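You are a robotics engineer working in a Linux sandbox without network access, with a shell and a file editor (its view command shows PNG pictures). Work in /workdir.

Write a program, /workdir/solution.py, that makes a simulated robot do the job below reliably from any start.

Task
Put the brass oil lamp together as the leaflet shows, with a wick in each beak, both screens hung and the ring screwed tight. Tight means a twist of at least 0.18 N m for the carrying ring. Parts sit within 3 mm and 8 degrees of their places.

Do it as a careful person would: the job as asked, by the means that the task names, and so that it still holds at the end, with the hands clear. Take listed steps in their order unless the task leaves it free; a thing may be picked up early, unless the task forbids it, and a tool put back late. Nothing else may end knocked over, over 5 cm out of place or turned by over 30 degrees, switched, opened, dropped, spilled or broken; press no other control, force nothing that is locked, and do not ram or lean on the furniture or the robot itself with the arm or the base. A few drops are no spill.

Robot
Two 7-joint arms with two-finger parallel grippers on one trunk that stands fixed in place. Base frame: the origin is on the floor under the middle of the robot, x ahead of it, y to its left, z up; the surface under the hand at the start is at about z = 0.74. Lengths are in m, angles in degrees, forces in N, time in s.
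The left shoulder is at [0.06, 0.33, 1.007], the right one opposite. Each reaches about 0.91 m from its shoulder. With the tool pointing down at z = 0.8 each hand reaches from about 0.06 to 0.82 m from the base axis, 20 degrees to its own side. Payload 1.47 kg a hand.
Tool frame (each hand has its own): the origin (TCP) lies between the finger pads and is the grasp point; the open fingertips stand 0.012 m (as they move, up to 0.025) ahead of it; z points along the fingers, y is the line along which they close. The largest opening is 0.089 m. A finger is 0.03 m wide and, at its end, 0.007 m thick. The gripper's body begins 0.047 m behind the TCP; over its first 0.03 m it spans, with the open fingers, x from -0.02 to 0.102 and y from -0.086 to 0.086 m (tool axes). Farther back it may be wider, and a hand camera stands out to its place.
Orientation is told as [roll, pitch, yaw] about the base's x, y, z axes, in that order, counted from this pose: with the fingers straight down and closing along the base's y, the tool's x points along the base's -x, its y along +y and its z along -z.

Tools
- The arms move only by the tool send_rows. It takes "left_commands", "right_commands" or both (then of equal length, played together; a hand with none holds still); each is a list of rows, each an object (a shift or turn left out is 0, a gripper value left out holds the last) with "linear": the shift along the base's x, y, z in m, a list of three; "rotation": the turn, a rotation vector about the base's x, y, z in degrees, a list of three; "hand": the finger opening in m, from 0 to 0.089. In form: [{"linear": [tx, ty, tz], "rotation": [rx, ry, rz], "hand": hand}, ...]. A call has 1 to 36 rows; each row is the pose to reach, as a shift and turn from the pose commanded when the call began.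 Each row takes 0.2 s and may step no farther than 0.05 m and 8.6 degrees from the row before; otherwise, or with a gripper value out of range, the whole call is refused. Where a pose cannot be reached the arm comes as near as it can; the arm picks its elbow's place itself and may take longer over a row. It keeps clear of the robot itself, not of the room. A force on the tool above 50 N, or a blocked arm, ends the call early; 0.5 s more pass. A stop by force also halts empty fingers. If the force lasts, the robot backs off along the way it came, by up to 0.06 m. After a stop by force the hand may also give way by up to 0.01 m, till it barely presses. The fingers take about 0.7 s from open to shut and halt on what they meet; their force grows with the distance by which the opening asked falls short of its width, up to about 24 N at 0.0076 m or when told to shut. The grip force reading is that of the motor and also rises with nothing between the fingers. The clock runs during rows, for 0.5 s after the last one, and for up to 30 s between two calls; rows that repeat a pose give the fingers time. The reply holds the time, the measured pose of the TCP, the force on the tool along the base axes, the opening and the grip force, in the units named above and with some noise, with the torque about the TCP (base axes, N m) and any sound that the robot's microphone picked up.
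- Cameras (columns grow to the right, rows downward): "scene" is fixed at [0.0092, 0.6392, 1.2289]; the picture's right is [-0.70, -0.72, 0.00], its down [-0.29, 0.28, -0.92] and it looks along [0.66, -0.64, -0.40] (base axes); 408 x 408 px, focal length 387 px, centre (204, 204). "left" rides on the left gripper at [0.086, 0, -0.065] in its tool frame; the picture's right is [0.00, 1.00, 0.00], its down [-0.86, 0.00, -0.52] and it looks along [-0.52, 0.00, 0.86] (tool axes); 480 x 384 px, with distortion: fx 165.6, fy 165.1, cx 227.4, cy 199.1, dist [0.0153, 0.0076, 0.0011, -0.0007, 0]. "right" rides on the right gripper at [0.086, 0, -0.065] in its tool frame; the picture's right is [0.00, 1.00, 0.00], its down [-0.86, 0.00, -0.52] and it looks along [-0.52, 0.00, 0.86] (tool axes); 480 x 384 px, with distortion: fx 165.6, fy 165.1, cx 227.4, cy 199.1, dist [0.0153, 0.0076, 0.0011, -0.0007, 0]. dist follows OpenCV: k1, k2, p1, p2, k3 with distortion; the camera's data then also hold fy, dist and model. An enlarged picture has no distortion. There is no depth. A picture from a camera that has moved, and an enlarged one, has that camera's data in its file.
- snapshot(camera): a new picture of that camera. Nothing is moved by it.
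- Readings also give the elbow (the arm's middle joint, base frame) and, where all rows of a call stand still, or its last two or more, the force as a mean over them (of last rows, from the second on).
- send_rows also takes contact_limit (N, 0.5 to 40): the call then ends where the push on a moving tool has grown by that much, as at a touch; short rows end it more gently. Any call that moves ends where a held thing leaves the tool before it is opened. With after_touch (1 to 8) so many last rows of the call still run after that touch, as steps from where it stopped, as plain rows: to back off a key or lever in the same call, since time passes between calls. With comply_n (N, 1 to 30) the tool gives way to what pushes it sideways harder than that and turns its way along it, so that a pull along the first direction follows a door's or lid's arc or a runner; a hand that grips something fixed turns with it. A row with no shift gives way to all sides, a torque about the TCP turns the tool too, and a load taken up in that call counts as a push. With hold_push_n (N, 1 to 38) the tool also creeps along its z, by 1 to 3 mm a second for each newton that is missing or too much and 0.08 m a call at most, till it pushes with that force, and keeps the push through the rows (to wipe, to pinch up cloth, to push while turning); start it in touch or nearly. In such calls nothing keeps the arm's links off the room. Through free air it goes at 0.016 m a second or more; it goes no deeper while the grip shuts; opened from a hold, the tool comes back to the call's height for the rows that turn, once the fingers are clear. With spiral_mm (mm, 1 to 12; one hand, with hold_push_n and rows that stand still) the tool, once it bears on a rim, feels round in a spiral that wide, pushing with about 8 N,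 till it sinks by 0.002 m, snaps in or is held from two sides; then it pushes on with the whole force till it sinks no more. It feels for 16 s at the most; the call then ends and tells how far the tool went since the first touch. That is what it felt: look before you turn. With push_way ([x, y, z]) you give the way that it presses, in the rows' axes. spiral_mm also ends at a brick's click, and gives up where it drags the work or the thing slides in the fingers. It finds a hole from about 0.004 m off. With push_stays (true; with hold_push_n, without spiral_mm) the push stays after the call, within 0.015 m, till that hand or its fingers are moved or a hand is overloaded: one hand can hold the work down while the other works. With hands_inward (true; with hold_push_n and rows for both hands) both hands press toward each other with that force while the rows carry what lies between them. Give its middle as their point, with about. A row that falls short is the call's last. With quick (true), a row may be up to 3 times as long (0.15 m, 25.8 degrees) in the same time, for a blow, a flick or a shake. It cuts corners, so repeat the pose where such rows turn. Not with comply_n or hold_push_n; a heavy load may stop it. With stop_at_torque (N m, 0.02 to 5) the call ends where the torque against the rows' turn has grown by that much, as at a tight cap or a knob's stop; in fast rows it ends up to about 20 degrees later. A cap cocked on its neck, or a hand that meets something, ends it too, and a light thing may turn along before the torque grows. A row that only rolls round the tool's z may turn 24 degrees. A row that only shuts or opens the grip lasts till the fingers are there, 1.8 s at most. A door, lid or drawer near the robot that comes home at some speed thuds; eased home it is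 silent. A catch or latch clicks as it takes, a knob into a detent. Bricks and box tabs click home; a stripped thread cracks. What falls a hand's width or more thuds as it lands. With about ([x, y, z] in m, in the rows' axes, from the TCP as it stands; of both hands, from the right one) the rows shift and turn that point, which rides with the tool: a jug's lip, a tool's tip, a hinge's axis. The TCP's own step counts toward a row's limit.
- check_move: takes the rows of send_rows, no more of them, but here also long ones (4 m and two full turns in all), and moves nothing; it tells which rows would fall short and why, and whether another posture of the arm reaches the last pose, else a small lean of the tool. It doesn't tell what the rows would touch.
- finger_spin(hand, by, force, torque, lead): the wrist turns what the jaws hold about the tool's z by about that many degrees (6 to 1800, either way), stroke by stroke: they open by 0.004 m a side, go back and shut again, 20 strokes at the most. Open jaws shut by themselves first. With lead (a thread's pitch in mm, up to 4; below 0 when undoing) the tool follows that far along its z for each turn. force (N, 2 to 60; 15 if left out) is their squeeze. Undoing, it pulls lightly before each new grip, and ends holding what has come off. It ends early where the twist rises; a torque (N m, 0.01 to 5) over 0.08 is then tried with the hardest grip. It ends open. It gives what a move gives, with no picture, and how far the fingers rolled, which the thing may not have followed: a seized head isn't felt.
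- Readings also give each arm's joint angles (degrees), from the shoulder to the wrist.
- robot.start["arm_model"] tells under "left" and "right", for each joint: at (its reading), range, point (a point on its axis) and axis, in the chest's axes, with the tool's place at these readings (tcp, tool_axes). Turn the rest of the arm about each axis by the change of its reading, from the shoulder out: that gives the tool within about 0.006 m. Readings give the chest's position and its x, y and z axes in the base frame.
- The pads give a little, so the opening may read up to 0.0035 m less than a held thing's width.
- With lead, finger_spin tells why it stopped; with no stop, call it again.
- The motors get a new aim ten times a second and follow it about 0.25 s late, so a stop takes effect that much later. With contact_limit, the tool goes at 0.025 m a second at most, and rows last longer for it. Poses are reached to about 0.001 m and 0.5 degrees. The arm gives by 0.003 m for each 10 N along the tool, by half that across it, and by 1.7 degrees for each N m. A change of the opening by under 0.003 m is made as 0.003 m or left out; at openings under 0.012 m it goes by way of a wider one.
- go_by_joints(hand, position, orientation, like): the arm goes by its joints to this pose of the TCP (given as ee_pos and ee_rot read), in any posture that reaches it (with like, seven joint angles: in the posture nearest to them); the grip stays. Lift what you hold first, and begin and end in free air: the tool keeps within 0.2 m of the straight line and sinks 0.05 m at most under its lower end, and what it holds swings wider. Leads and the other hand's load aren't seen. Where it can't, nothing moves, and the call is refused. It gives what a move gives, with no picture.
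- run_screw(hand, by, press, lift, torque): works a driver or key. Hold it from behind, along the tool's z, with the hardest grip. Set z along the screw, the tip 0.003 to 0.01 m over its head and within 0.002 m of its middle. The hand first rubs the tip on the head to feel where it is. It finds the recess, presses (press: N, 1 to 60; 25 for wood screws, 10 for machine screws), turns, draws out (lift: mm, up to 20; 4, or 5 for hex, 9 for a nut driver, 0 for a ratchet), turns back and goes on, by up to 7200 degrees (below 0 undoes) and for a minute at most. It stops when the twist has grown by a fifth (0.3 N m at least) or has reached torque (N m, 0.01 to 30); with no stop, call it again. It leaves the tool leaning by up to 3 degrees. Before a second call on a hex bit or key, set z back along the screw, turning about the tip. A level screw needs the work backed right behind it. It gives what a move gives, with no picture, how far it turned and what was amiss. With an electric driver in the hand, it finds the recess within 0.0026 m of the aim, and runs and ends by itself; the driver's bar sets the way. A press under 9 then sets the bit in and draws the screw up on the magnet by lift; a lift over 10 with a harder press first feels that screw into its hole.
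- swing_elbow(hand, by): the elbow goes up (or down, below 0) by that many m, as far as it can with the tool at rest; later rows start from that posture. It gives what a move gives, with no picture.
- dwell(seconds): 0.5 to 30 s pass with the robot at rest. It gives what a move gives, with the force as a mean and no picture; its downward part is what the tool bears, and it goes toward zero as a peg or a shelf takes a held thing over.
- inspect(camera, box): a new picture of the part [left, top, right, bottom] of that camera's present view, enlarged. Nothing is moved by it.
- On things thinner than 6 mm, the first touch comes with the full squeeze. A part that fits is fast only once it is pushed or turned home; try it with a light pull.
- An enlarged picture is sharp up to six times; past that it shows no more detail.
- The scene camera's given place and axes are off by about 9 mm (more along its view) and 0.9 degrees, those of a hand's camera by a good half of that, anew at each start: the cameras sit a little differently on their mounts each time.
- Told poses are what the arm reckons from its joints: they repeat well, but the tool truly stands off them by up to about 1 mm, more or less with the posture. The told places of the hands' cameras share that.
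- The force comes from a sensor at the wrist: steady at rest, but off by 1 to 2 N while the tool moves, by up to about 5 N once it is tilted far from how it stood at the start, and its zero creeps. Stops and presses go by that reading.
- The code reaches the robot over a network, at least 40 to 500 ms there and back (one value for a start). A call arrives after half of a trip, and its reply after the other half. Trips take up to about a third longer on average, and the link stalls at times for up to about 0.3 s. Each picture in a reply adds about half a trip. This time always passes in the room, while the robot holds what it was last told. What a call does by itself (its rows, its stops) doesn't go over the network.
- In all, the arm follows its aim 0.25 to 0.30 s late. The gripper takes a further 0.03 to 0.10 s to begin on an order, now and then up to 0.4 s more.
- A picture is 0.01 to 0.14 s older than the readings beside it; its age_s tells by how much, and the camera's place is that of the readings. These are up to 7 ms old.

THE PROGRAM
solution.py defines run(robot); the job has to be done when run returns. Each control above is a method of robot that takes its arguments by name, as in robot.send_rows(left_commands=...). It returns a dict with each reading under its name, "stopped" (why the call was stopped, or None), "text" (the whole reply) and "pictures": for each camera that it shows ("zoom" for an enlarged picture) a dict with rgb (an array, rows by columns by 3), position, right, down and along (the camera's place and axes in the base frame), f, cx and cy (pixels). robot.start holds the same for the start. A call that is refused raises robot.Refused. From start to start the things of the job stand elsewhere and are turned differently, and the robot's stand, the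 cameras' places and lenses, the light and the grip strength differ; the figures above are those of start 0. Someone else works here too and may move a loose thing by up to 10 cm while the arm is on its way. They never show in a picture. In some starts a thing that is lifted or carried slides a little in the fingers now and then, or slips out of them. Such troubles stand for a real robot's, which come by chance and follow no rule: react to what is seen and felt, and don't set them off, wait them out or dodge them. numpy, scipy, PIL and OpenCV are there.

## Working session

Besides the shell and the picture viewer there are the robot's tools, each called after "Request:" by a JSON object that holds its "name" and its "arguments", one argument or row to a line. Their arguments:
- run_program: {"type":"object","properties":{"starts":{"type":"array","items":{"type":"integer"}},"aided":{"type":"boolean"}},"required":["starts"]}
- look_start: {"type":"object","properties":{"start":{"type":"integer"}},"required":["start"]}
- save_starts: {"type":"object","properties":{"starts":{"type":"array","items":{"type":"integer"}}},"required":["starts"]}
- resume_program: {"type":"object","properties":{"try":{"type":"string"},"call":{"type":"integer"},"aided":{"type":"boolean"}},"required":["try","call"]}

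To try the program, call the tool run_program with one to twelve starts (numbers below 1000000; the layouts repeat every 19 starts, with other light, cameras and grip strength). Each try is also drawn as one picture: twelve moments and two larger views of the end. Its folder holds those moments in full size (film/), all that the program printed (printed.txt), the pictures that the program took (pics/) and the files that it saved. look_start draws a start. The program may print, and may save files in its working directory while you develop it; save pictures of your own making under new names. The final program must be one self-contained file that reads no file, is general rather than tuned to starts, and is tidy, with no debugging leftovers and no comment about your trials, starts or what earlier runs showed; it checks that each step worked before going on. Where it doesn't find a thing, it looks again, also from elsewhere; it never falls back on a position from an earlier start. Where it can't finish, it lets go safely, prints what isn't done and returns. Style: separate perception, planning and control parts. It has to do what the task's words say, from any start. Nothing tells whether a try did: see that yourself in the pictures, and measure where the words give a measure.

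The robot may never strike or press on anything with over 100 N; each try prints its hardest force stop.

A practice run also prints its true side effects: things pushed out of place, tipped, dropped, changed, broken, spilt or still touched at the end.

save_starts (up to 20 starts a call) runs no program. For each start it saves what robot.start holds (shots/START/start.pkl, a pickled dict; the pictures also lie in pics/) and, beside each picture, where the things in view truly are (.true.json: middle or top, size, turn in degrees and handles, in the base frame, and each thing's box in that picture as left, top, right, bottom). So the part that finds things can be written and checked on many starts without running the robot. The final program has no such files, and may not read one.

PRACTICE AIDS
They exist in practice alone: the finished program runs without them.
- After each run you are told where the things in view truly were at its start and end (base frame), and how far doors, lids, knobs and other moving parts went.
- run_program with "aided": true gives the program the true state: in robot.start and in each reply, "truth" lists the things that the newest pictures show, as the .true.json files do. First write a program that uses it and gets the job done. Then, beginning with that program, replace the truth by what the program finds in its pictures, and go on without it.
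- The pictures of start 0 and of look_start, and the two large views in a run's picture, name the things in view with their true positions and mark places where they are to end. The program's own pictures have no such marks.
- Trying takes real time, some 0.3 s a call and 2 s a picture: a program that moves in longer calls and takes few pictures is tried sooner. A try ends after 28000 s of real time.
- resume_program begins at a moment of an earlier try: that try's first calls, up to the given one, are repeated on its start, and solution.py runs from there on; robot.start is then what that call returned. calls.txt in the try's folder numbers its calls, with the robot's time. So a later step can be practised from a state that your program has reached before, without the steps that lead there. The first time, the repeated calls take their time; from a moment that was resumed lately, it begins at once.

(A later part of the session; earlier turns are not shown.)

```bash
cd /workdir && cat src/e_planning.py
```

```text
# ======================================================================================
# Planning: grips, seats and the ways to them
# ======================================================================================


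@dataclass(eq=False)
class Grip:
    """The tool's pose in a part's frame, the width between the pads and the middle of their contact."""
    tool: np.ndarray
    width: float
    contact: np.ndarray
    cost: float = 0.0


def grips(width, contact, leans, depth, shift=0, axes=np.eye(4), cost=0.0):
    """Grips that close along y of `axes`, with the camera on either side (sizes in mm, leans in degrees).

    The tool points down and leans over to the +x side. The fingertips reach `depth` past the contact,
    and the pads' middle lies `shift` beside it, towards their upper edge.
    """
    contact, pad = MM * np.array(contact, float), pose((shift * MM, 0, depth * MM - fingertip(width * MM)))
    return [Grip(pose(contact) @ axes @ spin(Y, lean * DEG) @ TOOL_DOWN @ pad @ spin(Z, flip), width * MM, contact, cost)
            for lean in leans for flip in (0, np.pi)]


def about_z(degrees):
    return spin(Z, degrees * DEG)


GRIPS = {
    FOOT: grips(7, (0, 0, 180), (0,), 14) + grips(7, (0, 0, 180), (25, 50), 14, cost=0.2),
    BALUSTER: grips(24, (0, 0, 37), (37, 42), 8) + grips(33, (0, 0, 12), (70, 85, 100), 7, 5, cost=0.5)
    + grips(33, (0, 0, 12), (130, 180), 7, cost=0.5),
    DISH: grips(22, (0, 0, 19.5), (37, 42), 6, 7),
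    BEAD: grips(26.4, (0, 0, 10), (35, 40), 5, 9) + grips(26.4, (0, 0, 10), (75, 90), 8, 6, cost=0.5),
    FONT: grips(53, (0, 0, 26), (0,), 4, axes=about_z(45)) + grips(53, (0, 0, 26), (30,), 5, 3, about_z(45), 0.3)
    + grips(53, (0, 0, 26), (180,), 2.5, axes=about_z(45), cost=0.5),
    WICK: grips(11.8, (0, 0, 20), (0,), 5.5) + grips(11.8, (0, 0, 22), (25,), 4.8, cost=0.3)
    + grips(11.8, (0, 0, 23.5), (45,), 3.2, -12.8, cost=0.5) + grips(11.8, (0, 0, 20), (98,), 4.5, 10.5, cost=0.3),
    COVER: grips(21, (0, 0, 25), (0,), 9) + grips(21, (0, 0, 25), (25, 45), 5.5, 7, cost=0.3)
    + grips(54, (0, 0, 1.5), (120, 150, 180), 6, cost=0.5),
    ARM: grips(20.8, (0, 0, 14), (0,), 10) + grips(20.8, (0, 0, 15), (-25, 25), 6, cost=0.3)
    + [grip for turn in range(30, 180, 30) for grip in grips(20.8, (0, 0, 17), (0,), 5, axes=about_z(turn), cost=0.3)]
    + [grip for side in (1, -1) for roll, width in ((0, 5.6), (90, 6.9))
       for grip in grips(width, (side * 48, 0, 7), (0, 180), 4, axes=spin(X, roll * DEG), cost=0.5)],
    SCREEN: grips(48, (-1, 0, 1.6), (20, 35, 50, 67, 80, 90), 8) + grips(48, (-1, 0, 8), (20, 35, 50), 6, cost=0.3)
    + grips(48, (-1, 0, 1.6), (50, 67, 80, 90), 5, cost=0.4) + grips(48, (-1, 0, 1.6), (20, 35, 50), 6, -9, cost=0.4)
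    + [grip for roll in (33, -33) for grip in grips(53.5, (-1, 0, 1.3), (50, 67, 85, 100), 6, 0, spin(X, roll * DEG), 0.7)]
    + grips(8.6, (-14, 0, 8), (-90,), 8, cost=0.3) + grips(8.6, (-14, 0, 8), (-110, -70), 4, cost=0.5)
    + [grip for way in (-90, -60, -30, 0, 30, 60, 90)
       for grip in grips(1.9, (-1, 10 * np.sin(way * DEG), -23), (180 - way,), 6, axes=about_z(90), cost=0.7)],
    RING: grips(6, (0, 0, 53), (0,), 11) + grips(40.8, (0, 0, 36.3), (100,), 4.5, -9, about_z(90))
    + grips(40.8, (0, 0, 36.3), (80, 90, 115), 2.5, -9, about_z(90), 0.4),
}
STACK = {BALUSTER: 40 * MM, DISH: 78 * MM, BEAD: 98 * MM, FONT: 118 * MM, COVER: 148 * MM, ARM: 174 * MM, RING: 196 * MM}
SPARES = ((16 * MM, 0.0), (8 * MM, 0.4))  # how much wider than a part the fingers open, and the cost of that
HOVER = 0.025
GOOD_ENOUGH, PASSING, NO_WAY = 1.2, 4.0, 100.0  # costs: of a plan that needs no rival, of a handover, of no plan


@dataclass(eq=False)
class Seat:
    """Where a part is to go, on a host or else on the table, and how deep it goes in there."""
    host: Thing | None
    local: np.ndarray
    depth: float

    @property
    def frame(self):
        return self.host.frame @ self.local if self.host else self.local

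    def frames(self, shape):
        """All the poses in which a part of this shape fills the seat; on the table it may face any way."""
        frames = self.frame @ symmetries(shape)
        if self.host or (self.frame[2, 2] > 0.99 and not shape.order):
            return frames
        turns = [twist(np.r_[0, 0, 0, 0, 0, yaw], carry(self.frame, shape.middle)) for yaw in np.arange(12) * 30 * DEG]
        return np.concatenate([turn @ frames for turn in turns])


@dataclass(eq=False)
class Reach:
    """A hand's way into a piece of work: tool poses from the entry to the work, and the posture at the entry."""
    cost: float
    hand: object
    target: object
    grip: Grip
    opening: float
    way: np.ndarray
    posture: np.ndarray


def cheapest(options):
    return min((option for option in options if option), key=lambda option: option.cost, default=None)


def symmetries(shape):
    count = shape.order or 24
    return np.array([spin(Z, 2 * np.pi * i / count) for i in range(count)])


def backed(tools, directions, distances):
    """For each tool pose, the poses at these distances from it along its direction."""
    ways = np.repeat(tools[:, None], len(distances), axis=1)
    ways[..., :3, 3] += np.broadcast_to(directions, (len(tools), 3))[:, None] * np.array(distances)[:, None]
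    return ways


def tightness(gaps, roomy=0.012):
    """The cost of passing things so closely."""
    return np.where(gaps > 1.5 * MM, 1.5 * (1 - np.minimum(gaps / roomy, 1)) ** 2, np.inf)


def way_gap(space, ways, boxes):
    """The least gap of the hand along each way; the work, at its end, is looked at first."""
    gaps = np.full(len(ways), AMPLE)
    for step in reversed(range(ways.shape[1])):
        open_ways = np.flatnonzero(gaps > 0)
        gaps[open_ways] = np.minimum(gaps[open_ways], space.hand_gap(ways[open_ways, step], boxes))
    return gaps


def best_postures(space, ways):
    """For each way, the best posture at its entry and the cost of following it from there (inf if it can't)."""
    postures, costs = np.zeros((len(ways), 7)), np.full(len(ways), np.inf)
    if len(ways) == 0:
        return postures, costs
    chain = space.chain
    entries, index = chain.postures(ways[:, 0])
    q, slack, gap = entries, np.full(len(index), np.inf), np.full(len(index), AMPLE)
    for step in range(ways.shape[1]):
        if len(q) == 0:
            return postures, costs
        q, arrived = chain.track(q, ways[index, step], rounds=6)
        slack, gap = np.minimum(slack, chain.slack(q)), np.minimum(gap, space.arm_gap(q))
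        keep = arrived & (slack > 0) & (gap > 3 * MM)
        entries, index, q, slack, gap = entries[keep], index[keep], q[keep], slack[keep], gap[keep]
    strain = 1.5 * (1 - np.minimum(slack / (25 * DEG), 1)) ** 2 + tightness(gap, AMPLE)
    strain += abs(entries[:, [2, 4, 6]]) @ (0.1, 0.15, 0.03)
    for k in np.argsort(-strain):
        postures[index[k]], costs[index[k]] = entries[k], strain[k]
    return postures, costs


def best_reach(hand, space, target, grip, ways, extras=0.0):
    """The best of the ways to take or leave a part with a grip, or None."""
    near = norm(ways[..., :3, 3] - 0.25 * ways[..., :3, 2] - hand.chain.shoulder).max(axis=1) < 0.75
    near &= space.floor_gap(ways[:, -1], hand_boxes(grip.width)) > MM
    ways, extras = ways[near], np.broadcast_to(extras, len(ways))[near]
    options = np.array([tightness(way_gap(space, ways, hand_boxes(grip.width + spare))) + cost for spare, cost in SPARES])
    costs = grip.cost + extras + options.min(axis=0)
    usable = np.flatnonzero(np.isfinite(costs))
    postures, strains = best_postures(space, ways[usable])
    if not np.isfinite(strains).any():
        return None
    best = np.argmin(costs[usable] + strains)
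    k = usable[best]
    opening = grip.width + SPARES[np.argmin(options[:, k])][0]
    return Reach(costs[k] + strains[best], hand, target, grip, opening, ways[k], postures[best])


def plan_pick(hand, space, part, grip):
    """The best way to take a part off the table with a grip: straight down, or along the tool."""
    tools = part.frame @ symmetries(part.shape) @ grip.tool
    tools = tools[tools[:, 2, 2] < -0.3]
    leaning = tools[tools[:, 2, 2] > -0.97]
    distances = (0.085, 0.05, 0.02, 0)
    ways = np.concatenate([backed(tools, Z, distances), backed(leaning, unit(0.4 * Z - leaning[:, :3, 2]), distances)])
    return best_reach(hand, space, part, grip, ways, 0.3 * (np.arange(len(ways)) >= len(tools)))


def plan_place(hand, space, shape, seat, grip):
    """The best way to lower a part into its seat with a grip."""
    tools = seat.frames(shape) @ grip.tool
    upright = tools[:, 2, 2] < (-0.99 if shape is RING and seat.host else 0.15)
    heights = np.r_[seat.depth + HOVER, np.linspace(seat.depth, 0, int(seat.depth / 0.05) + 2)]
    return best_reach(hand, space, seat, grip, backed(tools[upright], Z, heights + release_height(shape, seat)))


def release_height(shape, seat):
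    """How far over its seat a part is let go: with the font on the rod, the rod's tip would meet the palm."""
    return 2 * MM if shape is FONT and seat.host else 0.0


@dataclass
class World:
    """What is known of the table, the things on it and the hands.

    `lamp` lists the foot and what is on it; `site` is where it is to be built.
    """
    table: Table
    hands: list
    things: list = field(default_factory=list)
    lamp: list = field(default_factory=list)
    site: np.ndarray = field(default_factory=lambda: np.array([0.5, 0, TABLE_TOP]))
    tight: bool = False

    def other(self, hand):
        return self.hands[hand is self.hands[0]]

    def loose(self, shape=None):
        held = [hand.load for hand in self.hands]
        return [thing for thing in self.things if thing not in self.lamp + held and shape in (None, thing.shape)]

    def mounted(self, shape):
        return [thing for thing in self.lamp if thing.shape is shape]

    def space(self, hand, posture=None, work=(), ignoring=()):
        """The room for a hand, with the other arm where it is or else in the given posture."""
        other = self.other(hand)
        tools, links = other.chain.spheres(other.q if posture is None else posture)
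        things = [thing for thing in self.things if thing not in (hand.load, *work, *ignoring)]
        things.append(Thing(hand_shape(round(other.opening / MM)), tools[0]))
        return Space(hand.chain, self.table, np.vstack([links[0], other.chain.column()]), cloud_of(things), cloud_of(work))

    def free_space(self, hand, work=(), ignoring=()):
        """The room for a hand once the other one is out of the way."""
        return self.space(hand, self.other(hand).home, work, ignoring)


def cloud_of(things):
    return np.vstack([np.empty((0, 4))] + [thing.cloud for thing in things])


def free_seats(world, shape):
    """The seats on the lamp that wait for a part of this shape."""
    foot = world.lamp[0]
    if shape is WICK:
        seats = [Seat(world.mounted(FONT)[0], turn @ pose((50 * MM, 0, 18.4 * MM)), 11.6 * MM) for turn in symmetries(FONT)]
    elif shape is SCREEN:
        seats = [Seat(world.mounted(ARM)[0], turn @ pose((88 * MM, 0, 1.7 * MM)), 13.3 * MM) for turn in symmetries(ARM)]
    else:
        host = world.mounted(FONT)[0] if shape is ARM else foot
        # The screen arm is to lie square to the right hand's reach, so that this hand gets at both its ends.
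        turn = heading(foot.frame[:3, 3] - world.hands[1].chain.shoulder) + np.pi / 2 - heading(host.frame[:2, 0])
        turn -= wrap(turn, np.pi / 2) * (shape is ARM)
        height = foot.frame[2, 3] + STACK[shape] - host.frame[2, 3]
        seats = [Seat(host, pose(height * Z) @ spin(Z, turn), FOOT.height - STACK[shape])]
    return [seat for seat in seats if all(norm(seat.frame[:3, 3] - part.frame[:3, 3]) > 0.01 for part in world.mounted(shape))]


def plan_fetch(world, parts, seats):
    """Shares the seats out among the parts. Returns the easiest pick and its seat, or None.

    The hand that picks a part can seat it, or else pass it to the other hand.
    """
    shape = parts[0].shape

    @cache
    def room(hand, part):
        return world.free_space(hand, [part]) if part else world.free_space(hand, world.lamp, parts)

    @cache
    def pick(hand, part, grip):
        return plan_pick(hand, room(hand, part), part, grip)

    @cache
    def place(hand, seat, grip):
        return plan_place(hand, room(hand, None), shape, seat, grip)

    def route(part, seat):
        picks, best, least = [], None, NO_WAY
        for grip in sorted(GRIPS[shape], key=lambda grip: grip.cost):
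            if least < GOOD_ENOUGH + 2 * grip.cost:
                break
            for option in filter(None, (pick(hand, part, grip) for hand in world.hands)):
                picks.append(option)
                onward = option.cost < least and place(option.hand, seat, grip)
                if onward and option.cost + onward.cost < least:
                    best, least = option, option.cost + onward.cost
        for option in sorted(picks, key=lambda option: option.cost)[:8]:
            if option.cost + PASSING < least:
                onward = [place(world.other(option.hand), seat, grip) for grip in GRIPS[shape]]
                if plan_meeting(world, option.hand, part, option.grip, onward):
                    return option.cost + PASSING, option
        return least, best

    routes = [[route(part, seat) for seat in seats] for part in parts]
    costs = np.array([[cost for cost, _ in row] for row in routes])
    i, j = min(zip(*linear_sum_assignment(costs)), key=lambda pair: costs[pair])
    return (routes[i][j][1], seats[j]) if costs[i, j] < NO_WAY else None


def mating_grips(shape, held, onward):
    """How the other hand can take a held part, clear of the hand that holds it: (cost, place, way in the part's frame)."""
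    holding = Thing(hand_shape(round(held.width / MM)), held.tool).cloud
    parting = np.vstack([Thing(hand_shape(round((held.width + SPARES[1][0]) / MM)), held.tool @ pose(-back * Z)).cloud
                         for back in (0, 0.015, 0.04)])
    options = []
    for place in filter(None, onward):
        tools = symmetries(shape) @ place.grip.tool
        ways = backed(tools, -tools[:, :3, 2], (0.085, 0.04, 0.015, 0))
        open_hand = hand_boxes(place.grip.width + SPARES[0][0])
        gaps = box_gap(ways.reshape(-1, 4, 4), open_hand, holding).reshape(len(ways), -1).min(axis=1)
        gaps = np.minimum(gaps, box_gap(tools, hand_boxes(place.grip.width), np.vstack([holding, parting])))
        if gaps.max() > 2.5 * MM:
            options.append((place.cost + tightness(gaps.max()), place, ways[np.argmax(gaps)]))
    return sorted(options, key=lambda option: option[0])


def plan_meeting(world, giver, part, held, onward):
    """Where one hand passes a part to the other, for one of the onward places: the ways of both, or None."""
    taker, table, random = world.other(giver), world.table, np.random.default_rng(0)
    spaces = {hand: world.free_space(hand, ignoring=[part]) for hand in world.hands}
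    giving = backed(held.tool[None], -held.tool[:3, 2], (0, 0.04, 0.085))[0]
    for _, place, taking in mating_grips(part.shape, held, onward)[:3]:
        frames = np.tile(np.eye(4), (6000, 1, 1))
        frames[:, :3, :3] = Rotation.random(len(frames), random).as_matrix()
        frames[:, :3, 3] = random.uniform((table.front + 0.06, -0.25, table.top + 0.1), (0.62, 0.25, table.top + 0.32), (len(frames), 3))
        sides = ((giver, giving, held, SPARES[1][0]), (taker, taking, place.grip, SPARES[0][0]))
        for hand, way, _, _ in sides:
            ahead = frames[:, :3, :3] @ way[0, :3, 2]
            frames = frames[(ahead[:, 2] < 0.1) & (ahead[:, 0] > -0.3) & (ahead[:, 1] * hand.side < 0.1)]
        frames = frames[:250]
        costs, postures = 3 * (frames[:, 2, 3] - table.top), []
        for hand, way, grip, spare in sides:
            ways, boxes = frames[:, None] @ way, hand_boxes(grip.width + spare)
            gaps = np.minimum(way_gap(spaces[hand], ways[:, [0, -1]], boxes), spaces[hand].floor_gap(ways[:, -1], boxes))
            entries, strains = best_postures(spaces[hand], ways)
            costs = costs + strains + 2 * tightness(gaps - 0.015)
            postures.append(entries)
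        for k in np.argsort(costs)[:min(np.isfinite(costs).sum(), 10)]:
            arrived = taker.chain.track(postures[1][k], frames[k] @ taking[-1:], rounds=8)[0]
            if world.space(taker, postures[0][k], ignoring=[part]).arm_gap(np.vstack([postures[1][k], arrived])).min() > 0.01:
                return [Reach(costs[k], hand, part, grip, grip.width + spare, frames[k] @ way, entries[k])
                        for (hand, way, grip, spare), entries in zip(sides, postures)]
    return None


def distances_to(things, spots):
    """How far each spot on the table is from each thing, seen from above."""
    return np.array([cKDTree(thing.cloud[:, :2]).query(spots[:, :2])[0] for thing in things])


def choose_site(world):
    """Where to build the lamp: in good reach of both hands and away from the parts that go on late.

    Returns the foot's place and the parts that have to be set aside for it.
    """
    foot, table = world.lamp[0], world.table
    spots = level_grid(np.arange(max(table.front + 0.08, 0.36), 0.64, 0.01), np.arange(-0.16, 0.17, 0.01)).reshape(-1, 3)
    spots = np.vstack([foot.frame[:3, 3], spots])
    things = world.loose()
    distances = distances_to(things, spots)
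    blocking = distances < 0.072
    blocking[:, 0] = False
    costs = 0.7 * (np.arange(len(spots)) > 0) + 3 * abs(spots[:, 1])
    for hand in world.hands:
        costs += (np.maximum(norm((spots - hand.chain.shoulder)[:, :2]) - 0.54, 0) / 0.05) ** 2
    for thing, distance, blocks in zip(things, distances, blocking):
        late = thing.shape in (WICK, COVER, ARM, SCREEN, RING)
        crowding = (1.5 if late else 0.3) * np.maximum(1 - (distance - 0.07) / (0.08 if late else 0.04), 0) ** 2
        moving = np.inf if thing.shape not in GRIPS else 1.5 if thing.frame[2, 2] > 0.99 else 3.0
        costs += np.where(blocks, moving, crowding)
    best = np.argmin(costs)
    return spots[best], [thing for thing, blocks in zip(things, blocking) if blocks[best]]


def spare_seats(world, part, frames):
    """Free spots on the table for a part that lies as in these poses, near it and well away from the lamp's site."""
    table, shape = world.table, part.shape
    spots = level_grid(np.arange(table.front, table.back, 0.03), np.arange(table.right, table.left, 0.03)).reshape(-1, 3)
    room = distances_to([thing for thing in world.things if thing is not part], spots).min(axis=0) - shape.radius
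    reach = np.min([norm(spots - hand.chain.shoulder) for hand in world.hands], axis=0)
    costs = norm((spots - part.middle)[:, :2]) + 4 * np.maximum(0.06 - room, 0) + 2 * np.maximum(reach - 0.55, 0)
    costs += 10 * (~table.holds(spots, shape.radius + 0.04) | (room < 0.025) | (norm(spots - world.site) < shape.radius + 0.15))
    seats = []
    for _ in range(2):
        spot = spots[np.argmin(costs)]
        costs += 5 * (norm(spots - spot) < 0.15)
        for frame in frames:
            low = np.r_[carry(frame, shape.middle)[:2], carry(frame, shape.vertices)[:, 2].min()]
            seats.append(Seat(None, pose(spot - low) @ frame, 0.05))
    return seats


def natural_rest(shape):
    """How a part is best left on the table: upright, or a screen face up on its hook."""
    return spin(Y, -67 * DEG) if shape is SCREEN else np.eye(4)


def plan_aside(world, part):
    """The pick and the spare seat for moving a loose part out of the way, or None."""
    return plan_fetch(world, [part], spare_seats(world, part, [part.frame, natural_rest(part.shape)]))


def plan_clearing(world, parts):
    """A move that may free one of these parts: that of a close neighbour, or of the part itself. None if there is none."""
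    points = cloud_of(parts)
    others = [thing for thing in world.loose() if thing.shape in GRIPS and thing not in parts]
    gaps = {thing: distances_to([thing], points).min() for thing in others}
    crowding = sorted((thing for thing in others if gaps[thing] < 0.05), key=gaps.get)
    return next(filter(None, (plan_aside(world, thing) for thing in crowding + parts)), None)


def plan_shift(world):
    """How a hand takes the foot by its rod to the site: the pick, and the least height that clears the things."""
    foot = world.lamp[0]
    shift = (world.site - foot.frame[:3, 3]) * (1, 1, 0)
    path = foot.frame[:3, 3] + np.linspace(0, 1, 40)[:, None] * shift
    passed = [thing for thing, distance in zip(world.loose(), distances_to(world.loose(), path)) if distance.min() < 0.07]
    lift = max([thing.cloud[:, 2].max() - world.table.top + 0.004 for thing in passed], default=0) + 0.008
    picks = []
    for hand, grip in itertools.product(world.hands, GRIPS[FOOT]):
        tools = foot.frame @ symmetries(FOOT) @ grip.tool
        steps = [(0.085, 0), (0, 0), (lift, 0), (lift, 0.33), (lift, 0.67), (lift, 1), (0, 1), (0.085, 1)]
        ways = np.stack([pose(height * Z + share * shift) @ tools for height, share in steps], axis=1)
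        picks.append(best_reach(hand, world.free_space(hand, ignoring=[foot]), foot, grip, ways))
    pick = cheapest(picks)
    return pick and replace(pick, way=pick.way[:2]), lift


def seated_tool(hand, seat):
    """The tool's pose that brings its load into a seat with the least turn."""
    part = hand.load
    if part.shape.order and part.shape is not RING:
        frames = seat.frame @ symmetries(part.shape)
        return frames[np.argmin(norm(turn_between(part.frame, frames)))] @ hand.grip.tool
    turn = Rotation.align_vectors(seat.frame[:3, 2], part.frame[:3, 2])[0].as_matrix()
    return pose(seat.frame[:3, 3], turn @ part.frame[:3, :3]) @ hand.grip.tool


def plan_stop(hand, space, tools, extras):
    """The best posture for waiting with open fingers at one of these tool poses, or None."""
    postures, costs = best_postures(space, np.array(tools)[:, None])
    costs += extras + tightness(space.hand_gap(np.array(tools), hand_boxes(FULL_OPENING)) - 0.01)
    return postures[np.argmin(costs)] if np.isfinite(costs).any() else None


def plan_home(world, hand):
    """Where a hand waits, out of the other one's way, with its camera on the lamp's site."""
    options = list(itertools.product((0.31, 0.35), (0.38, 0.34, 0.30), (15, 5, -5)))
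    tools = []
    for x, y, tilt in options:
        place = np.array([x, hand.side * y, world.table.top + 0.37])
        tools.append(pose(place) @ spin(Z, heading(world.site - place)) @ spin(Y, -tilt * DEG) @ TOOL_DOWN)
    posture = plan_stop(hand, world.space(hand), tools, np.array(options) @ (2, -6, -0.02))
    return hand.home if posture is None else posture


def plan_lookout(world, hand, eye, yaw, dip):
    """The posture that puts a hand's camera at or near a point, looking this way, or None."""
    options = list(itertools.product((0, 10, 20), (0, 0.04, 0.08)))
    mount, tools = hand.camera.told, []
    for turn, back in options:
        frame = spin(Z, hand.side * (yaw + turn) * DEG) @ spin(Y, dip * DEG - np.arcsin(mount[2, 2])) @ TOOL_DOWN
        tools.append(pose(eye - back * X - carry(frame, mount[:3, 3])) @ frame)
    return plan_stop(hand, world.space(hand), tools, np.array(options) @ (0.06, 15))


def lookouts(table, hand, shift):
    """Where a hand's camera surveys its half of the table from: places, yaws and dips (degrees)."""
    middle = np.array([table.front, table.right + (0.86 if hand.side > 0 else 0.38), table.top + 0.385])
    return [(middle + (x + shift[0], hand.side * (y + shift[1]), 0), yaw, dip)
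            for x, y, yaw, dip in ((0.02, 0, 0, 58), (0.14, -0.07, 10, 50), (0.47, -0.03, 170, 66), (0.30, 0.03, 180, 59))]
```

```bash
cd /workdir && cat src/f_control.py src/c_vision_track.py dev/wrap.py
```

```text
# ======================================================================================
# Control: the hands
# ======================================================================================

MOST_ROWS = 36


class Mishap(Exception):
    """A step has not worked out."""


class Hand:
    """An arm with its gripper and its camera. Both hands share one dict of the newest readings."""

    def __init__(self, robot, name, readings):
        self.robot, self.name, self.readings = robot, name, readings
        self.side = 1 if name == "left" else -1
        chest = pose(readings["chest position"], Rotation.from_matrix(np.transpose(readings["chest axes"])).as_matrix())
        self.chain = Chain(readings["arm_model"][name], chest)
        self.camera = Camera.of(readings["pictures"][name], self.tool)
        self.home = self.q
        self.load = self.grip = None

    def read(self, key):
        return np.array(self.readings[f"{self.name}_{key}"], float)

    @property
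    def tool(self):
        return tool_pose(self.read("ee_pos"), self.read("ee_rot"))

    @property
    def q(self):
        return np.radians(self.read("joint angles"))

    @property
    def opening(self):
        return float(np.clip(self.read("finger_gap"), 0, FULL_OPENING))

    @property
    def torque(self):
        """The twist against a clockwise roll, in N m."""
        return -self.read("wrist_torque") @ self.tool[:3, 2]

    @property
    def boxes(self):
        """The gripper and its load as boxes in the tool's frame."""
        load = [(inverse(self.grip.tool) @ self.load.shape.boxes[0], self.load.shape.boxes[1])] if self.load else []
        return merged([hand_boxes(self.opening)] + load)

    def call(self, control, **arguments):
        """Runs one of the robot's controls and keeps track of the load. Returns why it stopped early, or None."""
        try:
            self.readings.update(control(**arguments))
        except self.robot.Refused as refusal:
            raise Mishap(f"the {self.name} arm refused a move ({refusal})") from None
        if self.load:
            self.load.frame = self.tool @ inverse(self.grip.tool)
            if self.opening < 0.4 * self.grip.width:
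                lost, self.load = self.load, None
                lost.frame = raised(lost.frame, TABLE_TOP - lost.cloud[:, 2].min())
                raise Mishap(f"the {lost.shape.name} slipped out of the fingers")
        return self.readings["stopped"]

    def send(self, rows, **options):
        return self.call(self.robot.send_rows, **{f"{self.name}_commands": rows}, **options)

    def follow(self, way, **options):
        """Takes the tool through poses, one a row. Returns why it stopped early, or None."""
        for first in range(0, len(way), MOST_ROWS):
            start = self.tool
            rows = [{"linear": (frame - start)[:3, 3].tolist(), "rotation": np.degrees(turn_between(start, frame)).tolist()}
                    for frame in way[first:first + MOST_ROWS]]
            if stopped := self.send(rows, **options):
                return stopped
        return None

    def move(self, *goals, stride=0.015):
        """Takes the tool through free air, straight from goal to goal."""
        way = [frame for a, b in zip((self.tool, *goals), goals) for frame in straight_way(a, b, stride, 5 * DEG)]
        if self.follow(way) or norm((self.tool - goals[-1])[:3, 3]) > 5 * MM:
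            raise Mishap(f"the {self.name} hand did not get where it was sent")

    def feel(self, legs, limit):
        """Takes the tool along (goal, stride) legs until it meets something. Returns whether it did."""
        starts = [self.tool] + [goal for goal, _ in legs]
        way = [frame for start, (goal, stride) in zip(starts, legs) for frame in straight_way(start, goal, stride, 2 * DEG)]
        return bool(self.follow(way, contact_limit=limit))

    def wriggle(self):
        """Presses the load down while feeling about for the way in."""
        self.send([{}] * 2, hold_push_n=5, spiral_mm=2.5, push_way=[0, 0, -1])

    def roll(self, degrees, stride, **options):
        """Turns the tool about its own axis, clockwise as seen from behind. Returns why it stopped early, or None."""
        axis, count = self.tool[:3, 2], int(np.ceil(abs(degrees) / stride))
        return self.send([{"rotation": (axis * degrees * (i + 1) / count).tolist()} for i in range(count)], **options)

    def swing(self, posture):
        """Goes straight through joint space, in legs that keep the tool near a straight line."""
        way = joint_way(self.q, posture)
        tools = self.chain.forward(way)[0]
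        places = tools[:, :3, 3]
        stray = norm(places - np.linspace(places[0], places[-1], len(places))).max()
        if stray > 0.12 or places[:, 2].min() < places[[0, -1], 2].min() - 0.03:
            self.swing(way[len(way) // 2])
            self.swing(posture)
        elif self.call(self.robot.go_by_joints, hand=self.name, position=places[-1].tolist(),
                       orientation=tool_angles(tools[-1]).tolist(), like=np.degrees(posture).tolist()):
            raise Mishap(f"the {self.name} arm was stopped on its way")

    def open(self, opening):
        """Lets go of any load and sets the fingers this far apart."""
        opening, self.load = min(float(opening), FULL_OPENING), None
        if abs(opening - self.opening) > 2 * MM:
            self.send([{"hand": opening}])

    def grasp(self, part, grip):
        """Shuts the fingers on a part and checks that they hold it as meant."""
        self.send([{"hand": 0.0}])
        if not max(grip.width - 5 * MM, 0.4 * grip.width) < self.opening < grip.width + 4 * MM:
            raise Mishap(f"the fingers did not get hold of the {part.shape.name}")
        self.load, tool = part, inverse(part.frame) @ self.tool
        self.grip = replace(grip, tool=tool @ pose(carry(inverse(tool), grip.contact) * Y))

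    def picture(self, window):
        self.call(self.robot.inspect, camera=self.name, box=[int(edge) for edge in window])
        return self.readings["pictures"]["zoom"]


# ======================================================================================
# Perception: keeping track of known things
# ======================================================================================

ON_TABLE = np.array([4 * MM, 4 * MM, 0.05 * MM, 0.03 * DEG, 0.03 * DEG, 8 * DEG])
ON_ROD = np.array([0.1 * MM, 0.1 * MM, 0.05 * MM, 0.03 * DEG, 0.03 * DEG, 8 * DEG])
IN_SEAT = np.array([0.7 * MM, 0.7 * MM, 1.5 * MM, 2 * DEG, 2 * DEG, 4 * DEG])
IN_HAND = np.array([1.5 * MM, 0.7 * MM, 1.5 * MM, 0.15 * DEG, 0.4 * DEG, 0.15 * DEG])
SLID = np.array([6 * MM, 0.7 * MM, 6 * MM, 2 * DEG, 15 * DEG, 2 * DEG])


def settle(thing):
    """Sets a thing that all but touches the table onto it, and gives a lying round one its standard roll."""
    if not thing.shape.order and thing.frame[2, 2] < 0.99:
        thing.frame = thing.frame @ spin(Z, heading(thing.frame[2, :2]))
    sunk = TABLE_TOP - carry(thing.frame, thing.shape.vertices)[:, 2].min()
    if abs(sunk) < 3 * MM:
        thing.frame = raised(thing.frame, sunk)
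    return thing


def visible_fill(thing, views, scene):
    """How much of a thing's inside has its colour, where no hand and nothing wooden hides it."""
    points, values = carry(thing.frame, thing.shape.core), []
    for view in views:
        likeness, shown = sample(view, view.colours[thing.shape.colour][0], points)
        values += list(likeness[shown & ~view.hidden(points, [other for other in scene if other.shape.colour == WOOD])])
    return np.mean(values) if len(values) > 5 else 1.0


def confirm(part, views, scene):
    """Refines the place of a thing on the table. Returns False if the views show that it isn't there."""
    trial = Thing(part.shape, part.frame, ON_TABLE)
    others = [thing for thing in scene if thing is not part]
    fit([trial], views, others, (5, 3, 2, 1.5, 1))
    if visible_fill(trial, views, others) < 0.55 or (trial.seen > 20 and trial.support < 0.4):
        return False
    if trial.seen > 20:
        part.frame = trial.frame
    return True


def as_one(members):
    """Parts of the lamp as one thing that stands on the table and turns about the rod."""
    base = pose((*members[0].frame[:2, 3], TABLE_TOP))
    shape = joined("lamp", [(part.shape, inverse(base) @ part.frame) for part in members])
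    shape.middle = shape.middle * Z
    return Thing(shape, base, ON_TABLE if shape.order else np.r_[ON_TABLE[:5], 0.01 * DEG])


def shift_members(members, body):
    """Lets parts of the lamp follow the thing that was made of them and has been fitted."""
    base = pose((*members[0].frame[:2, 3], TABLE_TOP))
    motion = pose((*body.frame[:2, 3], TABLE_TOP)) @ spin(Z, heading(body.frame[:2, 0])) @ inverse(base)
    for part in members:
        part.frame = motion @ part.frame


def locate_lamp(lamp, views, scene, held=()):
    """Refines the poses of the lamp, of its font and arm, and of any held thing. Returns whether the lamp is there.

    They are found in the reckoning of the arm that took the first view.
    """
    cameras = [view.loosen() for view in views[1:]]
    rigid = [part for part in lamp if part.shape not in (SCREEN, RING)]
    body = as_one(rigid)
    others = [thing for thing in scene if thing not in rigid]
    fit([body, *held], views, others + [body, *held], (6, 4, 3, 2, 1.5, 1, 1), cameras)
    if body.seen > 40 and body.support < 0.35:
        return False
    shift_members(lamp, body)
    for host, guest in ((FONT, WICK), (ARM, SCREEN)):
        if members := [part for part in lamp if part.shape in (host, guest)]:
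            turning = [part for part in members if part in rigid]
            body = replace(as_one(turning), give=ON_ROD)
            fit([body], views, [thing for thing in scene if thing not in turning] + list(held), (3, 2, 1, 1))
            shift_members(members, body)
    return True


def locate_load(load, tool, views, scene):
    """A held part, ready to be fitted: where it is meant to be, or where it has slid to in the fingers."""
    others = [thing for thing in scene if thing is not load]
    near, far = (Thing(load.shape, load.frame, give, tool[:3, :3]) for give in (IN_HAND, SLID))
    fit([near], views, others, (4, 3, 2, 1.5, 1))
    fit([far], views, others, (14, 11, 8, 6, 4, 3, 2, 1.5, 1))
    return replace(far, give=IN_HAND) if far.seen > 25 and far.support > near.support + 0.2 else replace(near, frame=load.frame)


def seen_in_seat(part, views, scene):
    """Whether a part is where it should sit on the lamp, or None if the views can't tell."""
    trial = Thing(part.shape, part.frame, IN_SEAT)
    fit([trial], views, [thing for thing in scene if thing is not part], (3, 2.5, 2, 1.5, 1))
    if trial.seen < 20:
        return None
    near = norm(trial.middle - part.middle) < 4 * MM and norm(np.cross(trial.frame[:3, 2], part.frame[:3, 2])) < 12 * DEG
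    return near and trial.support > 0.35


# ---------------- development logging (not part of the final program) ----------------
import pickle as _pickle, time as _time, traceback as _traceback
np.set_printoptions(precision=1, suppress=True, linewidth=250)
_LOG, _TXT, _N, _TRUTH = [], open("log.txt", "w"), [0], {}
def _say(*a):
    print(*a, file=_TXT, flush=True)
_call = Hand.call
def _logged_call(self, control, **k):
    _N[0] += 1
    before = self.tool
    try:
        return _call(self, control, **k)
    finally:
        r, name = self.readings, "zoom" if "camera" in k else "joints" if "like" in k else "rows" if any("commands" in x for x in k) else "other"
        if name == "zoom": extra = k["box"]
        elif name == "joints": extra = f"dq {np.degrees(self.q) - k['like']}" if abs(np.degrees(self.q) - k["like"]).max() > 4 else ""
        else: extra = " ".join(f"{a}={len(b) if 'commands' in a else b}" for a, b in k.items()).replace(self.name + "_commands", "n")
        if name != "zoom":
            extra = f"{extra} P{self.tool[:3, 3] * 1000} F{self.read('ft_force')} T{self.read('wrist_torque') * 100} g{self.opening * 1000:.1f}"
        _say(f"  {_N[0]} t{r['time']:.0f} {self.name[0]} {name} {extra} {'STOP ' + str(r['stopped'])[:150] if r['stopped'] else ''}")
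        t = r.get("text", "")
        for line in t.split("\n"):
            if ("sound" in line.lower() or "short" in line.lower() or "heard" in line.lower()) and name != "zoom": _say("     >>", line[:200])
Hand.call = _logged_call
def _view(v): return dict(rgb=cv2.imencode(".png", v.rgb)[1], told=v.told, f=v.f, centre=v.centre, size=v.size, blinds=v.blinds, camera=dict(vars(v.camera)))
def _things(ts): return [(t.shape.name, t.frame.copy()) for t in ts]
_view_through = view_through
def view_through(world, hand, windows):
    v = _view_through(world, hand, windows); v.truth = hand.readings.get("truth"); v.n = _N[0]; _W[:] = [world]
    _VIEWS[_N[0]] = dict(_view(v), truth=v.truth, hand=hand.name, tool=hand.tool, things=_things(world.things), gap=hand.opening)
    return v
_W, _VIEWS, _KNOWN = [], {}, []
def _delta(a, b, axes=np.eye(3), at=(0, 0, 0)): return f"d{(carry(b, at) - carry(a, at)) @ axes * 1000} r{np.degrees(turn_between(a, b)) @ axes}"
_confirm = confirm
def confirm(part, views, scene):
    before, rec = part.frame, dict(kind="confirm", views=[v.n for v in views], scene=_things(scene), shape=part.shape.name, part=scene.index(part) if part in scene else None)
    ok = _confirm(part, views, scene)
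    if len(views) < 3 or not ok: _say(f"CONFIRM {part.shape.name} {ok} {_delta(before, part.frame, at=part.shape.middle)}")
    _LOG.append(dict(rec, ok=ok, after=part.frame)); return ok
_locate_load = locate_load
_LAST = {}
def locate_load(load, tool, views, scene):
    held = _locate_load(load, tool, views, scene)
    _LAST.update(load=load, frame=load.frame, tool=tool)
    if held.frame is not load.frame: _say(f"SLID {load.shape.name} {_delta(load.frame, held.frame, tool[:3, :3], load.shape.middle)} sup {held.support:.2f}/{held.seen}")
    return held
_locate_lamp = locate_lamp
def locate_lamp(lamp, views, scene, held=()):
    before = [t.frame for t in lamp]
    ok = _locate_lamp(lamp, views, scene, held)
    msg = [f"{h.shape.name.split()[-1]} {_delta(_LAST['frame'], h.frame, _LAST['tool'][:3, :3], h.shape.middle)} s{h.support:.2f}/{h.seen}" for h in held]
    msg += [f"| {t.shape.name.split()[-1]} " + (f"{(t.frame - b)[:2, 3] * 1000}" if t.shape is FOOT else f"{np.degrees(turn_between(b, t.frame))[2]:.1f}") for t, b in zip(lamp, before) if t.shape in (FOOT, FONT, ARM)]
    _say(f"LOCATE#{len(_LOG)}" if held else f"LAMP#{len(_LOG)}", *msg, "" if ok else "NO LAMP")
    sc = list(scene) + list(held)
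    _LOG.append(dict(kind="locate", views=[v.n for v in views], after=_things(sc), lamp=[sc.index(t) for t in lamp], part=len(sc) - 1 if held else sc.index(lamp[-1]),
                     held=held[0].frame if held else lamp[-1].frame, corr=[v.frame for v in views], before=before)); return ok
_seen_in_seat = seen_in_seat
def seen_in_seat(part, views, scene):
    ok = _seen_in_seat(part, views, scene)
    t = Thing(part.shape, part.frame, IN_SEAT); fit([t], views, [x for x in scene if x is not part], (3, 2.5, 2, 1.5, 1))
    _say(f"SEATED {part.shape.name} {ok} {_delta(part.frame, t.frame, at=part.shape.middle)} s{t.support:.2f}/{t.seen}"); return ok
def _announce(name):
    f = globals()[name]
    def g(*a, **k):
        t0 = _time.process_time()
        def tell(x):
            if isinstance(x, Reach): return f"<{x.hand.name} grip {[i for s in GRIPS for i, g in enumerate(GRIPS[s]) if g is x.grip]} cost {x.cost:.1f} at {x.way[-1][:3, 3] * 1000} z{x.way[-1][:3, 2]}>"
            return x.name if isinstance(x, (Shape, Hand)) else x.shape.name if isinstance(x, Thing) else ""
        _say(name.upper(), *filter(None, map(tell, a)), getattr(next_shape(a[0]), "name", "") if name == "mount_next" else "")
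        try:
            result = f(*a, **k)
            if name in ("take_stock", "first_look"): _say("STOCK missing", [x.name for x in missing(a[0].things)], *[f"{t.shape.name.split()[-1]}{t.middle * 1000}t{np.degrees(np.arccos(np.clip(t.frame[2, 2], -1, 1))):.0f}" for t in a[0].loose() if name == "take_stock" and t.seen and t.shape.colour == BRASS and t not in _KNOWN]); _KNOWN[:] = a[0].things
            return result
        except Mishap as e:
            _say("MISHAP in", name, e); raise
    globals()[name] = g
for _name in "first_look take_stock make_room mount_next pick pass_over put_on screw_down put_down unload plan_clearing".split():
    if _name in globals(): _announce(_name)
_run = run
def run(robot):
    t0 = _time.process_time()
    try:
        _run(robot)
    except Exception:
        _say(_traceback.format_exc()); print(_traceback.format_exc()[-900:])
    finally:
        w = _W[0] if _W else None
        _say("END cpu", round(_time.process_time() - t0), "calls", _N[0])
        _pickle.dump(dict(log=_LOG, views=_VIEWS, things=w and _things(w.things), table=w and vars(w.table)), open("log.pkl", "wb"))
```

```bash
cd /workdir && cat src/d_kinematics.py
```

```text
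# ======================================================================================
# Planning: the arms' kinematics and the robot's shape
# ======================================================================================

AMPLE = 0.03  # gaps are counted up to this width
FULL_OPENING = 0.089


class Chain:
    """Kinematics of one arm. Joint angles come in stacks, one posture a row."""

    def __init__(self, model, chest):
        self.zero = np.radians(model["at"])
        self.low, self.high = np.radians(model["range"]).T
        self.points = carry(chest, model["point"])
        self.axes = unit(np.array(model["axis"], float) @ chest[:3, :3].T)
        tool_axes = Rotation.from_matrix(np.array(model["tool_axes"]).T).as_matrix()
        self.tool = chest @ pose(model["tcp"], tool_axes)
        self.skews = np.cross(np.eye(3), self.axes[:, None])
        self.shoulder = self.points[0]
        self.sense, self.roll_sense = np.sign(self.axes[0, 2]), np.sign(self.axes[6] @ self.tool[:3, 2])

    def forward(self, q):
        """The tool's poses, and the points and directions of the joints' axes."""
        change = (np.atleast_2d(q) - self.zero)[..., None, None]
        turns = np.eye(3) + np.sin(change) * self.skews + (1 - np.cos(change)) * (self.skews @ self.skews)
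        count = len(turns)
        points, axes = np.empty((2, count, 7, 3))
        turn, place, previous = np.tile(np.eye(3), (count, 1, 1)), self.points[0], self.points[0]
        for i in range(7):
            place = place + turn @ (self.points[i] - previous)
            points[:, i], axes[:, i], previous = place, turn @ self.axes[i], self.points[i]
            turn = turn @ turns[:, i]
        tools = np.tile(np.eye(4), (count, 1, 1))
        tools[:, :3, :3] = turn @ self.tool[:3, :3]
        tools[:, :3, 3] = place + turn @ (self.tool[:3, 3] - previous)
        return tools, points, axes

    def track(self, q, goals, rounds=3):
        """Least joint motion towards the goals, as the robot follows rows. Also tells which arrived."""
        q = np.array(np.atleast_2d(q), float)
        for done in range(rounds + 1):
            tools, points, axes = self.forward(q)
            error = np.hstack([goals[:, :3, 3] - tools[:, :3, 3], 0.3 * turn_between(tools, goals)])
            if done == rounds or norm(error).max() < 0.1 * MM:
                break
            rates = np.concatenate([np.cross(axes, tools[:, None, :3, 3] - points), 0.3 * axes], axis=2)
            gram = np.swapaxes(rates, 1, 2) @ rates + 2e-5 * np.eye(6)
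            step = (rates @ np.linalg.solve(gram, error[..., None]))[..., 0]
            q += step * np.minimum(1, 0.45 / np.maximum(abs(step).max(axis=1, keepdims=True), 1e-9))
        return q, norm(error) < 0.5 * MM

    def postures(self, goals):
        """Elbow-up postures that reach the goals, with the index of the goal that each reaches."""
        goals = np.asarray(goals)
        swivels = np.radians([(0, 10), (40, 30), (-40, 30), (40, -30), (-40, -30), (75, 45), (-75, 45)])
        index = np.repeat(np.arange(len(goals)), len(swivels))
        goals, (swivel, lean) = goals[index], np.tile(swivels, (len(goals), 1)).T
        wrist = goals[:, :3, 3] - 0.25 * goals[:, :3, 2] - self.shoulder
        q = np.tile(np.radians([0, 0, 0, 100, 0, 70, 0]), (len(goals), 1))
        q[:, 0] = self.sense * np.arctan2(wrist[:, 1], wrist[:, 0]) + swivel
        q[:, 1], q[:, 2] = lean, -swivel
        for _ in range(2):
            tools, _, axes = self.forward(q)
            q[:, 6] += np.sum(turn_between(tools, goals) * axes[:, 6], axis=1)
        q, arrived = self.track(q, goals, rounds=16)
        q[:, 6] = wrap(q[:, 6])
        keep = arrived & (self.slack(q) > 0)
        return q[keep], index[keep]

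    def slack(self, q):
        """How far postures are from the joints' ends, a stretched elbow and a straight or folded wrist."""
        low = np.maximum(self.low + 5 * DEG, np.radians([-180, -100, -180, 36, -135, 6, -180]))
        high = np.minimum(self.high - 5 * DEG, np.radians([180, 100, 180, 169, 135, 168, 180]))
        return np.minimum(q - low, high - q).min(axis=-1)

    def spheres(self, q):
        """Spheres (x, y, z, radius) that cover the arm from its shoulder to its flange."""
        tools, points, axes = self.forward(q)
        shoulder, upper, elbow, wrist, hub = (points[:, i] for i in (0, 2, 3, 4, 6))
        forearm = wrist - 0.17 * axes[:, 4] * np.sign(np.sum(axes[:, 4] * (wrist - elbow), axis=1))[:, None]
        flange = tools[:, :3, 3] - 0.17 * tools[:, :3, 2]
        spheres = []
        for a, b, radii in ((shoulder, upper, (0.105, 0.095, 0.07, 0.07)), (elbow, forearm, (0.092, 0.088, 0.07)),
                            (forearm, wrist, (0.055, 0.055, 0.06, 0.068)), (wrist, hub, (0.068, 0.052, 0.052)),
                            (hub, flange, (0.052, 0.047, 0.047))):
            for i, radius in enumerate(radii):
                spheres.append(np.c_[a + (b - a) * i / (len(radii) - 1), np.full(len(a), radius)])
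        return tools, np.stack(spheres, axis=1)

    def column(self):
        return np.array([[*(self.shoulder - drop * Z), 0.07] for drop in (0.08, 0.14, 0.2, 0.26)])


def fingertip(opening):
    """How far the fingertips stand ahead of the tool's origin."""
    return np.sqrt(0.055 ** 2 - (opening / 2 - 0.009) ** 2) - 0.0302


def hand_boxes(opening):
    """The gripper as boxes in the tool's frame: their poses and half sizes. The pads come first."""
    half, tip = opening / 2 / MM, fingertip(opening) / MM
    finger = [(16, half, half + 7, tip - 41, tip), (9, half + 7, half + 14, tip - 45, tip - 6),
              (14, half + 2, half + 24, tip - 62, tip - 41), (8, half + 18, half + 47, tip - 98, tip - 54),
              (14, 13 + max(half - 11, 0) / 2, half + 14, -50, tip - 50)]
    spans = [((-x, x), sorted((side * y0, side * y1)), (z0, z1)) for x, y0, y1, z0, z1 in finger for side in (1, -1)]
    spans += [((-23, 23), (-51, 51), (-62, -47)), ((-28, 28), (-51, 51), (-90, -62)),
              ((-36, 36), (-50, 50), (-150, -90)), ((-56, -28), (-17, 17), (-116, -79))]
    spans = np.array(spans) * MM
    poses = [pose(middle) for middle in spans.mean(axis=2)]
    poses += [pose((0.088, 0, -0.079)) @ spin(Y, -31 * DEG), pose((0.056, 0, -0.103)) @ spin(Y, -33 * DEG)]
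    halves = np.vstack([np.diff(spans)[..., 0] / 2, (0.015, 0.015, 0.015), (0.028, 0.007, 0.005)])
    return np.array(poses), halves


HAND_SPHERES = np.array([(0, 0, -0.115, 0.065), (0, 0.04, -0.06, 0.05), (0, -0.04, -0.06, 0.05), (0, 0.035, -0.005, 0.035),
                         (0, -0.035, -0.005, 0.035), (0.088, 0, -0.079, 0.028), (0.055, 0, -0.1, 0.025)])


def hand_spheres(tools):
    centres = np.einsum("nij,kj->nki", tools[:, :3, :3], HAND_SPHERES[:, :3]) + tools[:, None, :3, 3]
    return np.concatenate([centres, np.tile(HAND_SPHERES[:, 3:], (len(tools), 1, 1))], axis=2)


@cache
def hand_shape(opening_mm):
    return Shape("hand", None, box_corners(hand_boxes(opening_mm * MM)).reshape(-1, 8, 3), grain=4 * MM)


def box_corners(boxes):
    poses, halves = boxes
    return ((CORNERS * halves[:, None]) @ np.swapaxes(poses[:, :3, :3], 1, 2) + poses[:, None, :3, 3]).reshape(-1, 3)


def box_gap(tools, boxes, cloud):
    """The gap between boxes that ride on the tool and a cloud of small spheres, for each tool pose."""
    poses, halves = boxes
    corners = box_corners(boxes)
    low, high = np.float32([corners.min(axis=0) - AMPLE, corners.max(axis=0) + AMPLE])[..., None]
    turns = np.float32(np.concatenate(poses[:, :3, :3], axis=1).T)
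    shifts, halves = np.float32([np.einsum("bi,bij->bj", poses[:, :3, 3], poses[:, :3, :3]), halves])[..., None]
    middles, span = tools[:, :3, 3], norm(corners).max() + AMPLE
    gaps = np.full(len(tools), AMPLE)
    if len(tools) == 0 or len(cloud) == 0:
        return gaps
    cloud = cloud[np.all((cloud[:, :3] > middles.min(axis=0) - span) & (cloud[:, :3] < middles.max(axis=0) + span), axis=1)]
    points = cloud[:, :3].T.astype(np.float32)
    for i, tool in enumerate(tools.astype(np.float32)):
        local = tool[:3, :3].T @ (points - tool[:3, 3:])
        inside = np.flatnonzero(np.all((local > low) & (local < high), axis=0))
        if len(inside):
            beyond = np.maximum(abs((turns @ local[:, inside]).reshape(len(poses), 3, -1) - shifts) - halves, 0)
            gaps[i] = min(AMPLE, (np.sqrt((beyond ** 2).sum(axis=1).min(axis=0)) - cloud[inside, 3]).min())
    return gaps


class Space:
    """The room as one arm meets it: the table, the walls, the other arm's links and two clouds of things.

    `work` is what the hand is meant to come close to; gaps to it count threefold.
    """

    def __init__(self, chain, table, other_arm, things, work):
        self.chain, self.table, self.other_arm, self.things, self.work = chain, table, other_arm, things, work
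        self.tree = cKDTree(np.vstack([things, work])[::11, :3])

    def wall_gap(self, points):
        return np.minimum(points[..., 1] - self.table.right, self.table.back - points[..., 0]) - 0.012

    def floor_gap(self, tools, boxes):
        """How high the boxes stay over the table, for each tool pose."""
        return (tools[:, 2, :3] @ box_corners(boxes).T).min(axis=1) + tools[:, 2, 3] - self.table.top

    def hand_gap(self, tools, boxes):
        """The gap between the boxes and the things and walls, for each tool pose."""
        walls = self.wall_gap(box_corners(boxes) @ np.swapaxes(tools[:, :3, :3], 1, 2) + tools[:, None, :3, 3])
        return np.min([walls.min(axis=1), box_gap(tools, boxes, self.things), 3 * box_gap(tools, boxes, self.work)], axis=0)

    def arm_gap(self, q):
        """The gap between the arm's links and everything else, the robot included, for each posture."""
        tools, links = self.chain.spheres(q)
        hand = hand_spheres(tools)
        own = np.concatenate([links[:, :4], np.tile(self.chain.column(), (len(links), 1, 1))], axis=1)
        room = np.minimum(self.wall_gap(links), links[..., 2] - self.table.top) - links[..., 3]
        things = self.tree.query(links[:, 2:, :3], eps=0.03, distance_upper_bound=0.14)[0] - links[:, 2:, 3] - 0.008
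        gaps = [room.min(axis=1), things.min(axis=1),
                sphere_gap(hand, self.other_arm) - 0.01, sphere_gap(links, self.other_arm) - 0.01,
                sphere_gap(np.concatenate([hand, links[:, 10:]], axis=1), own) + 0.02,
                sphere_gap(hand[:, 5:], links[:, 5:10]) + 0.01]
        return np.minimum(np.min(gaps, axis=0), AMPLE)


def sphere_gap(a, b):
    """The least gap between two sets of spheres, for each set of the stack a."""
    return (norm(a[:, :, None, :3] - b[..., None, :, :3]) - a[..., 3:] - b[..., None, :, 3]).min(axis=(1, 2))


def joint_way(a, b, stride=2.5 * DEG):
    """Postures along the straight way in joint space; the outer joints move the hand less."""
    count = int(np.max(abs(b - a) * (1, 1, 0.8, 0.8, 0.5, 0.5, 0.3)) / stride) + 2
    return np.linspace(a, b, count)


def effort(a, b):
    return norm((b - a) * (1, 1, 0.8, 0.8, 0.5, 0.5, 0.35))


def plan_travel(space, start, goal, boxes):
    """Postures that lead from start to goal by straight joint moves through free space, or None."""
    chain = space.chain
    ends = np.array([start, goal])
    tools = chain.forward(ends)[0]

    def clearance(frames):
        return np.minimum(space.hand_gap(frames, boxes), space.floor_gap(frames, boxes))

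    hand_ends, arm_ends = clearance(tools), space.arm_gap(ends)

    def free(a, b):
        way = joint_way(a, b)
        way_tools = chain.forward(way)[0]
        apart = norm(way_tools[:, None, :3, 3] - tools[:, :3, 3])
        need = np.minimum((hand_ends - 0.002 + 0.25 * apart).min(axis=1), 0.025)
        return (np.all(space.arm_gap(way) > min(arm_ends.min() - 0.004, 0.005))
                and np.all(clearance(way_tools) > need))

    if free(start, goal):
        return [goal]
    seeds = np.array([start, goal, (2 * start + goal) / 3, (start + 2 * goal) / 3])
    seed_tools = chain.forward(seeds)[0]
    nodes, random = [start, goal], np.random.default_rng(0)
    for height in (0.12, 0.2, 0.28, 0.36):
        for pull in (0, 0.12):
            lifted = seed_tools.copy()
            lifted[:, 2, 3] = np.maximum(lifted[:, 2, 3], space.table.top + height)
            lifted[:, :3, 3] -= pull * unit((lifted[:, :3, 3] - chain.shoulder) * (1, 1, 0))
            nodes.extend(chain.track(seeds, lifted, rounds=8)[0])
    upright = np.radians([0, -10, 0, 100, 0, 85, 0]) + seeds * (1, 0, 1, 0, 0, 0, 1)
    nodes.extend(upright)
    nodes.extend(upright[random.integers(4, size=40)] + random.normal(size=(40, 7)) * 0.35)
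    nodes = np.array(nodes)
    usable = (chain.slack(nodes) > -3 * DEG) & (space.arm_gap(nodes) > 0.005)
    usable &= clearance(chain.forward(nodes)[0]) > 0.02
    nodes = np.vstack([ends, nodes[2:][usable[2:]]])
    costs, proven = effort(nodes[:, None], nodes) + 0.25, set()
    for _ in range(150):
        route = cheapest_route(costs)
        if route is None:
            return None
        for leg in zip(route, route[1:]):
            if leg not in proven and not free(*nodes[list(leg)]):
                costs[leg] = costs[leg[::-1]] = np.inf
                break
            proven.add(leg)
        else:
            return list(nodes[route[1:]])
    return None


def cheapest_route(costs):
    """The cheapest sequence of nodes from node 0 to node 1, or None."""
    before = shortest_path(costs, indices=0, return_predecessors=True)[1]
    route = [1]
    while route[0] > 0:
        route.insert(0, int(before[route[0]]))
    return route if route[0] == 0 else None
```

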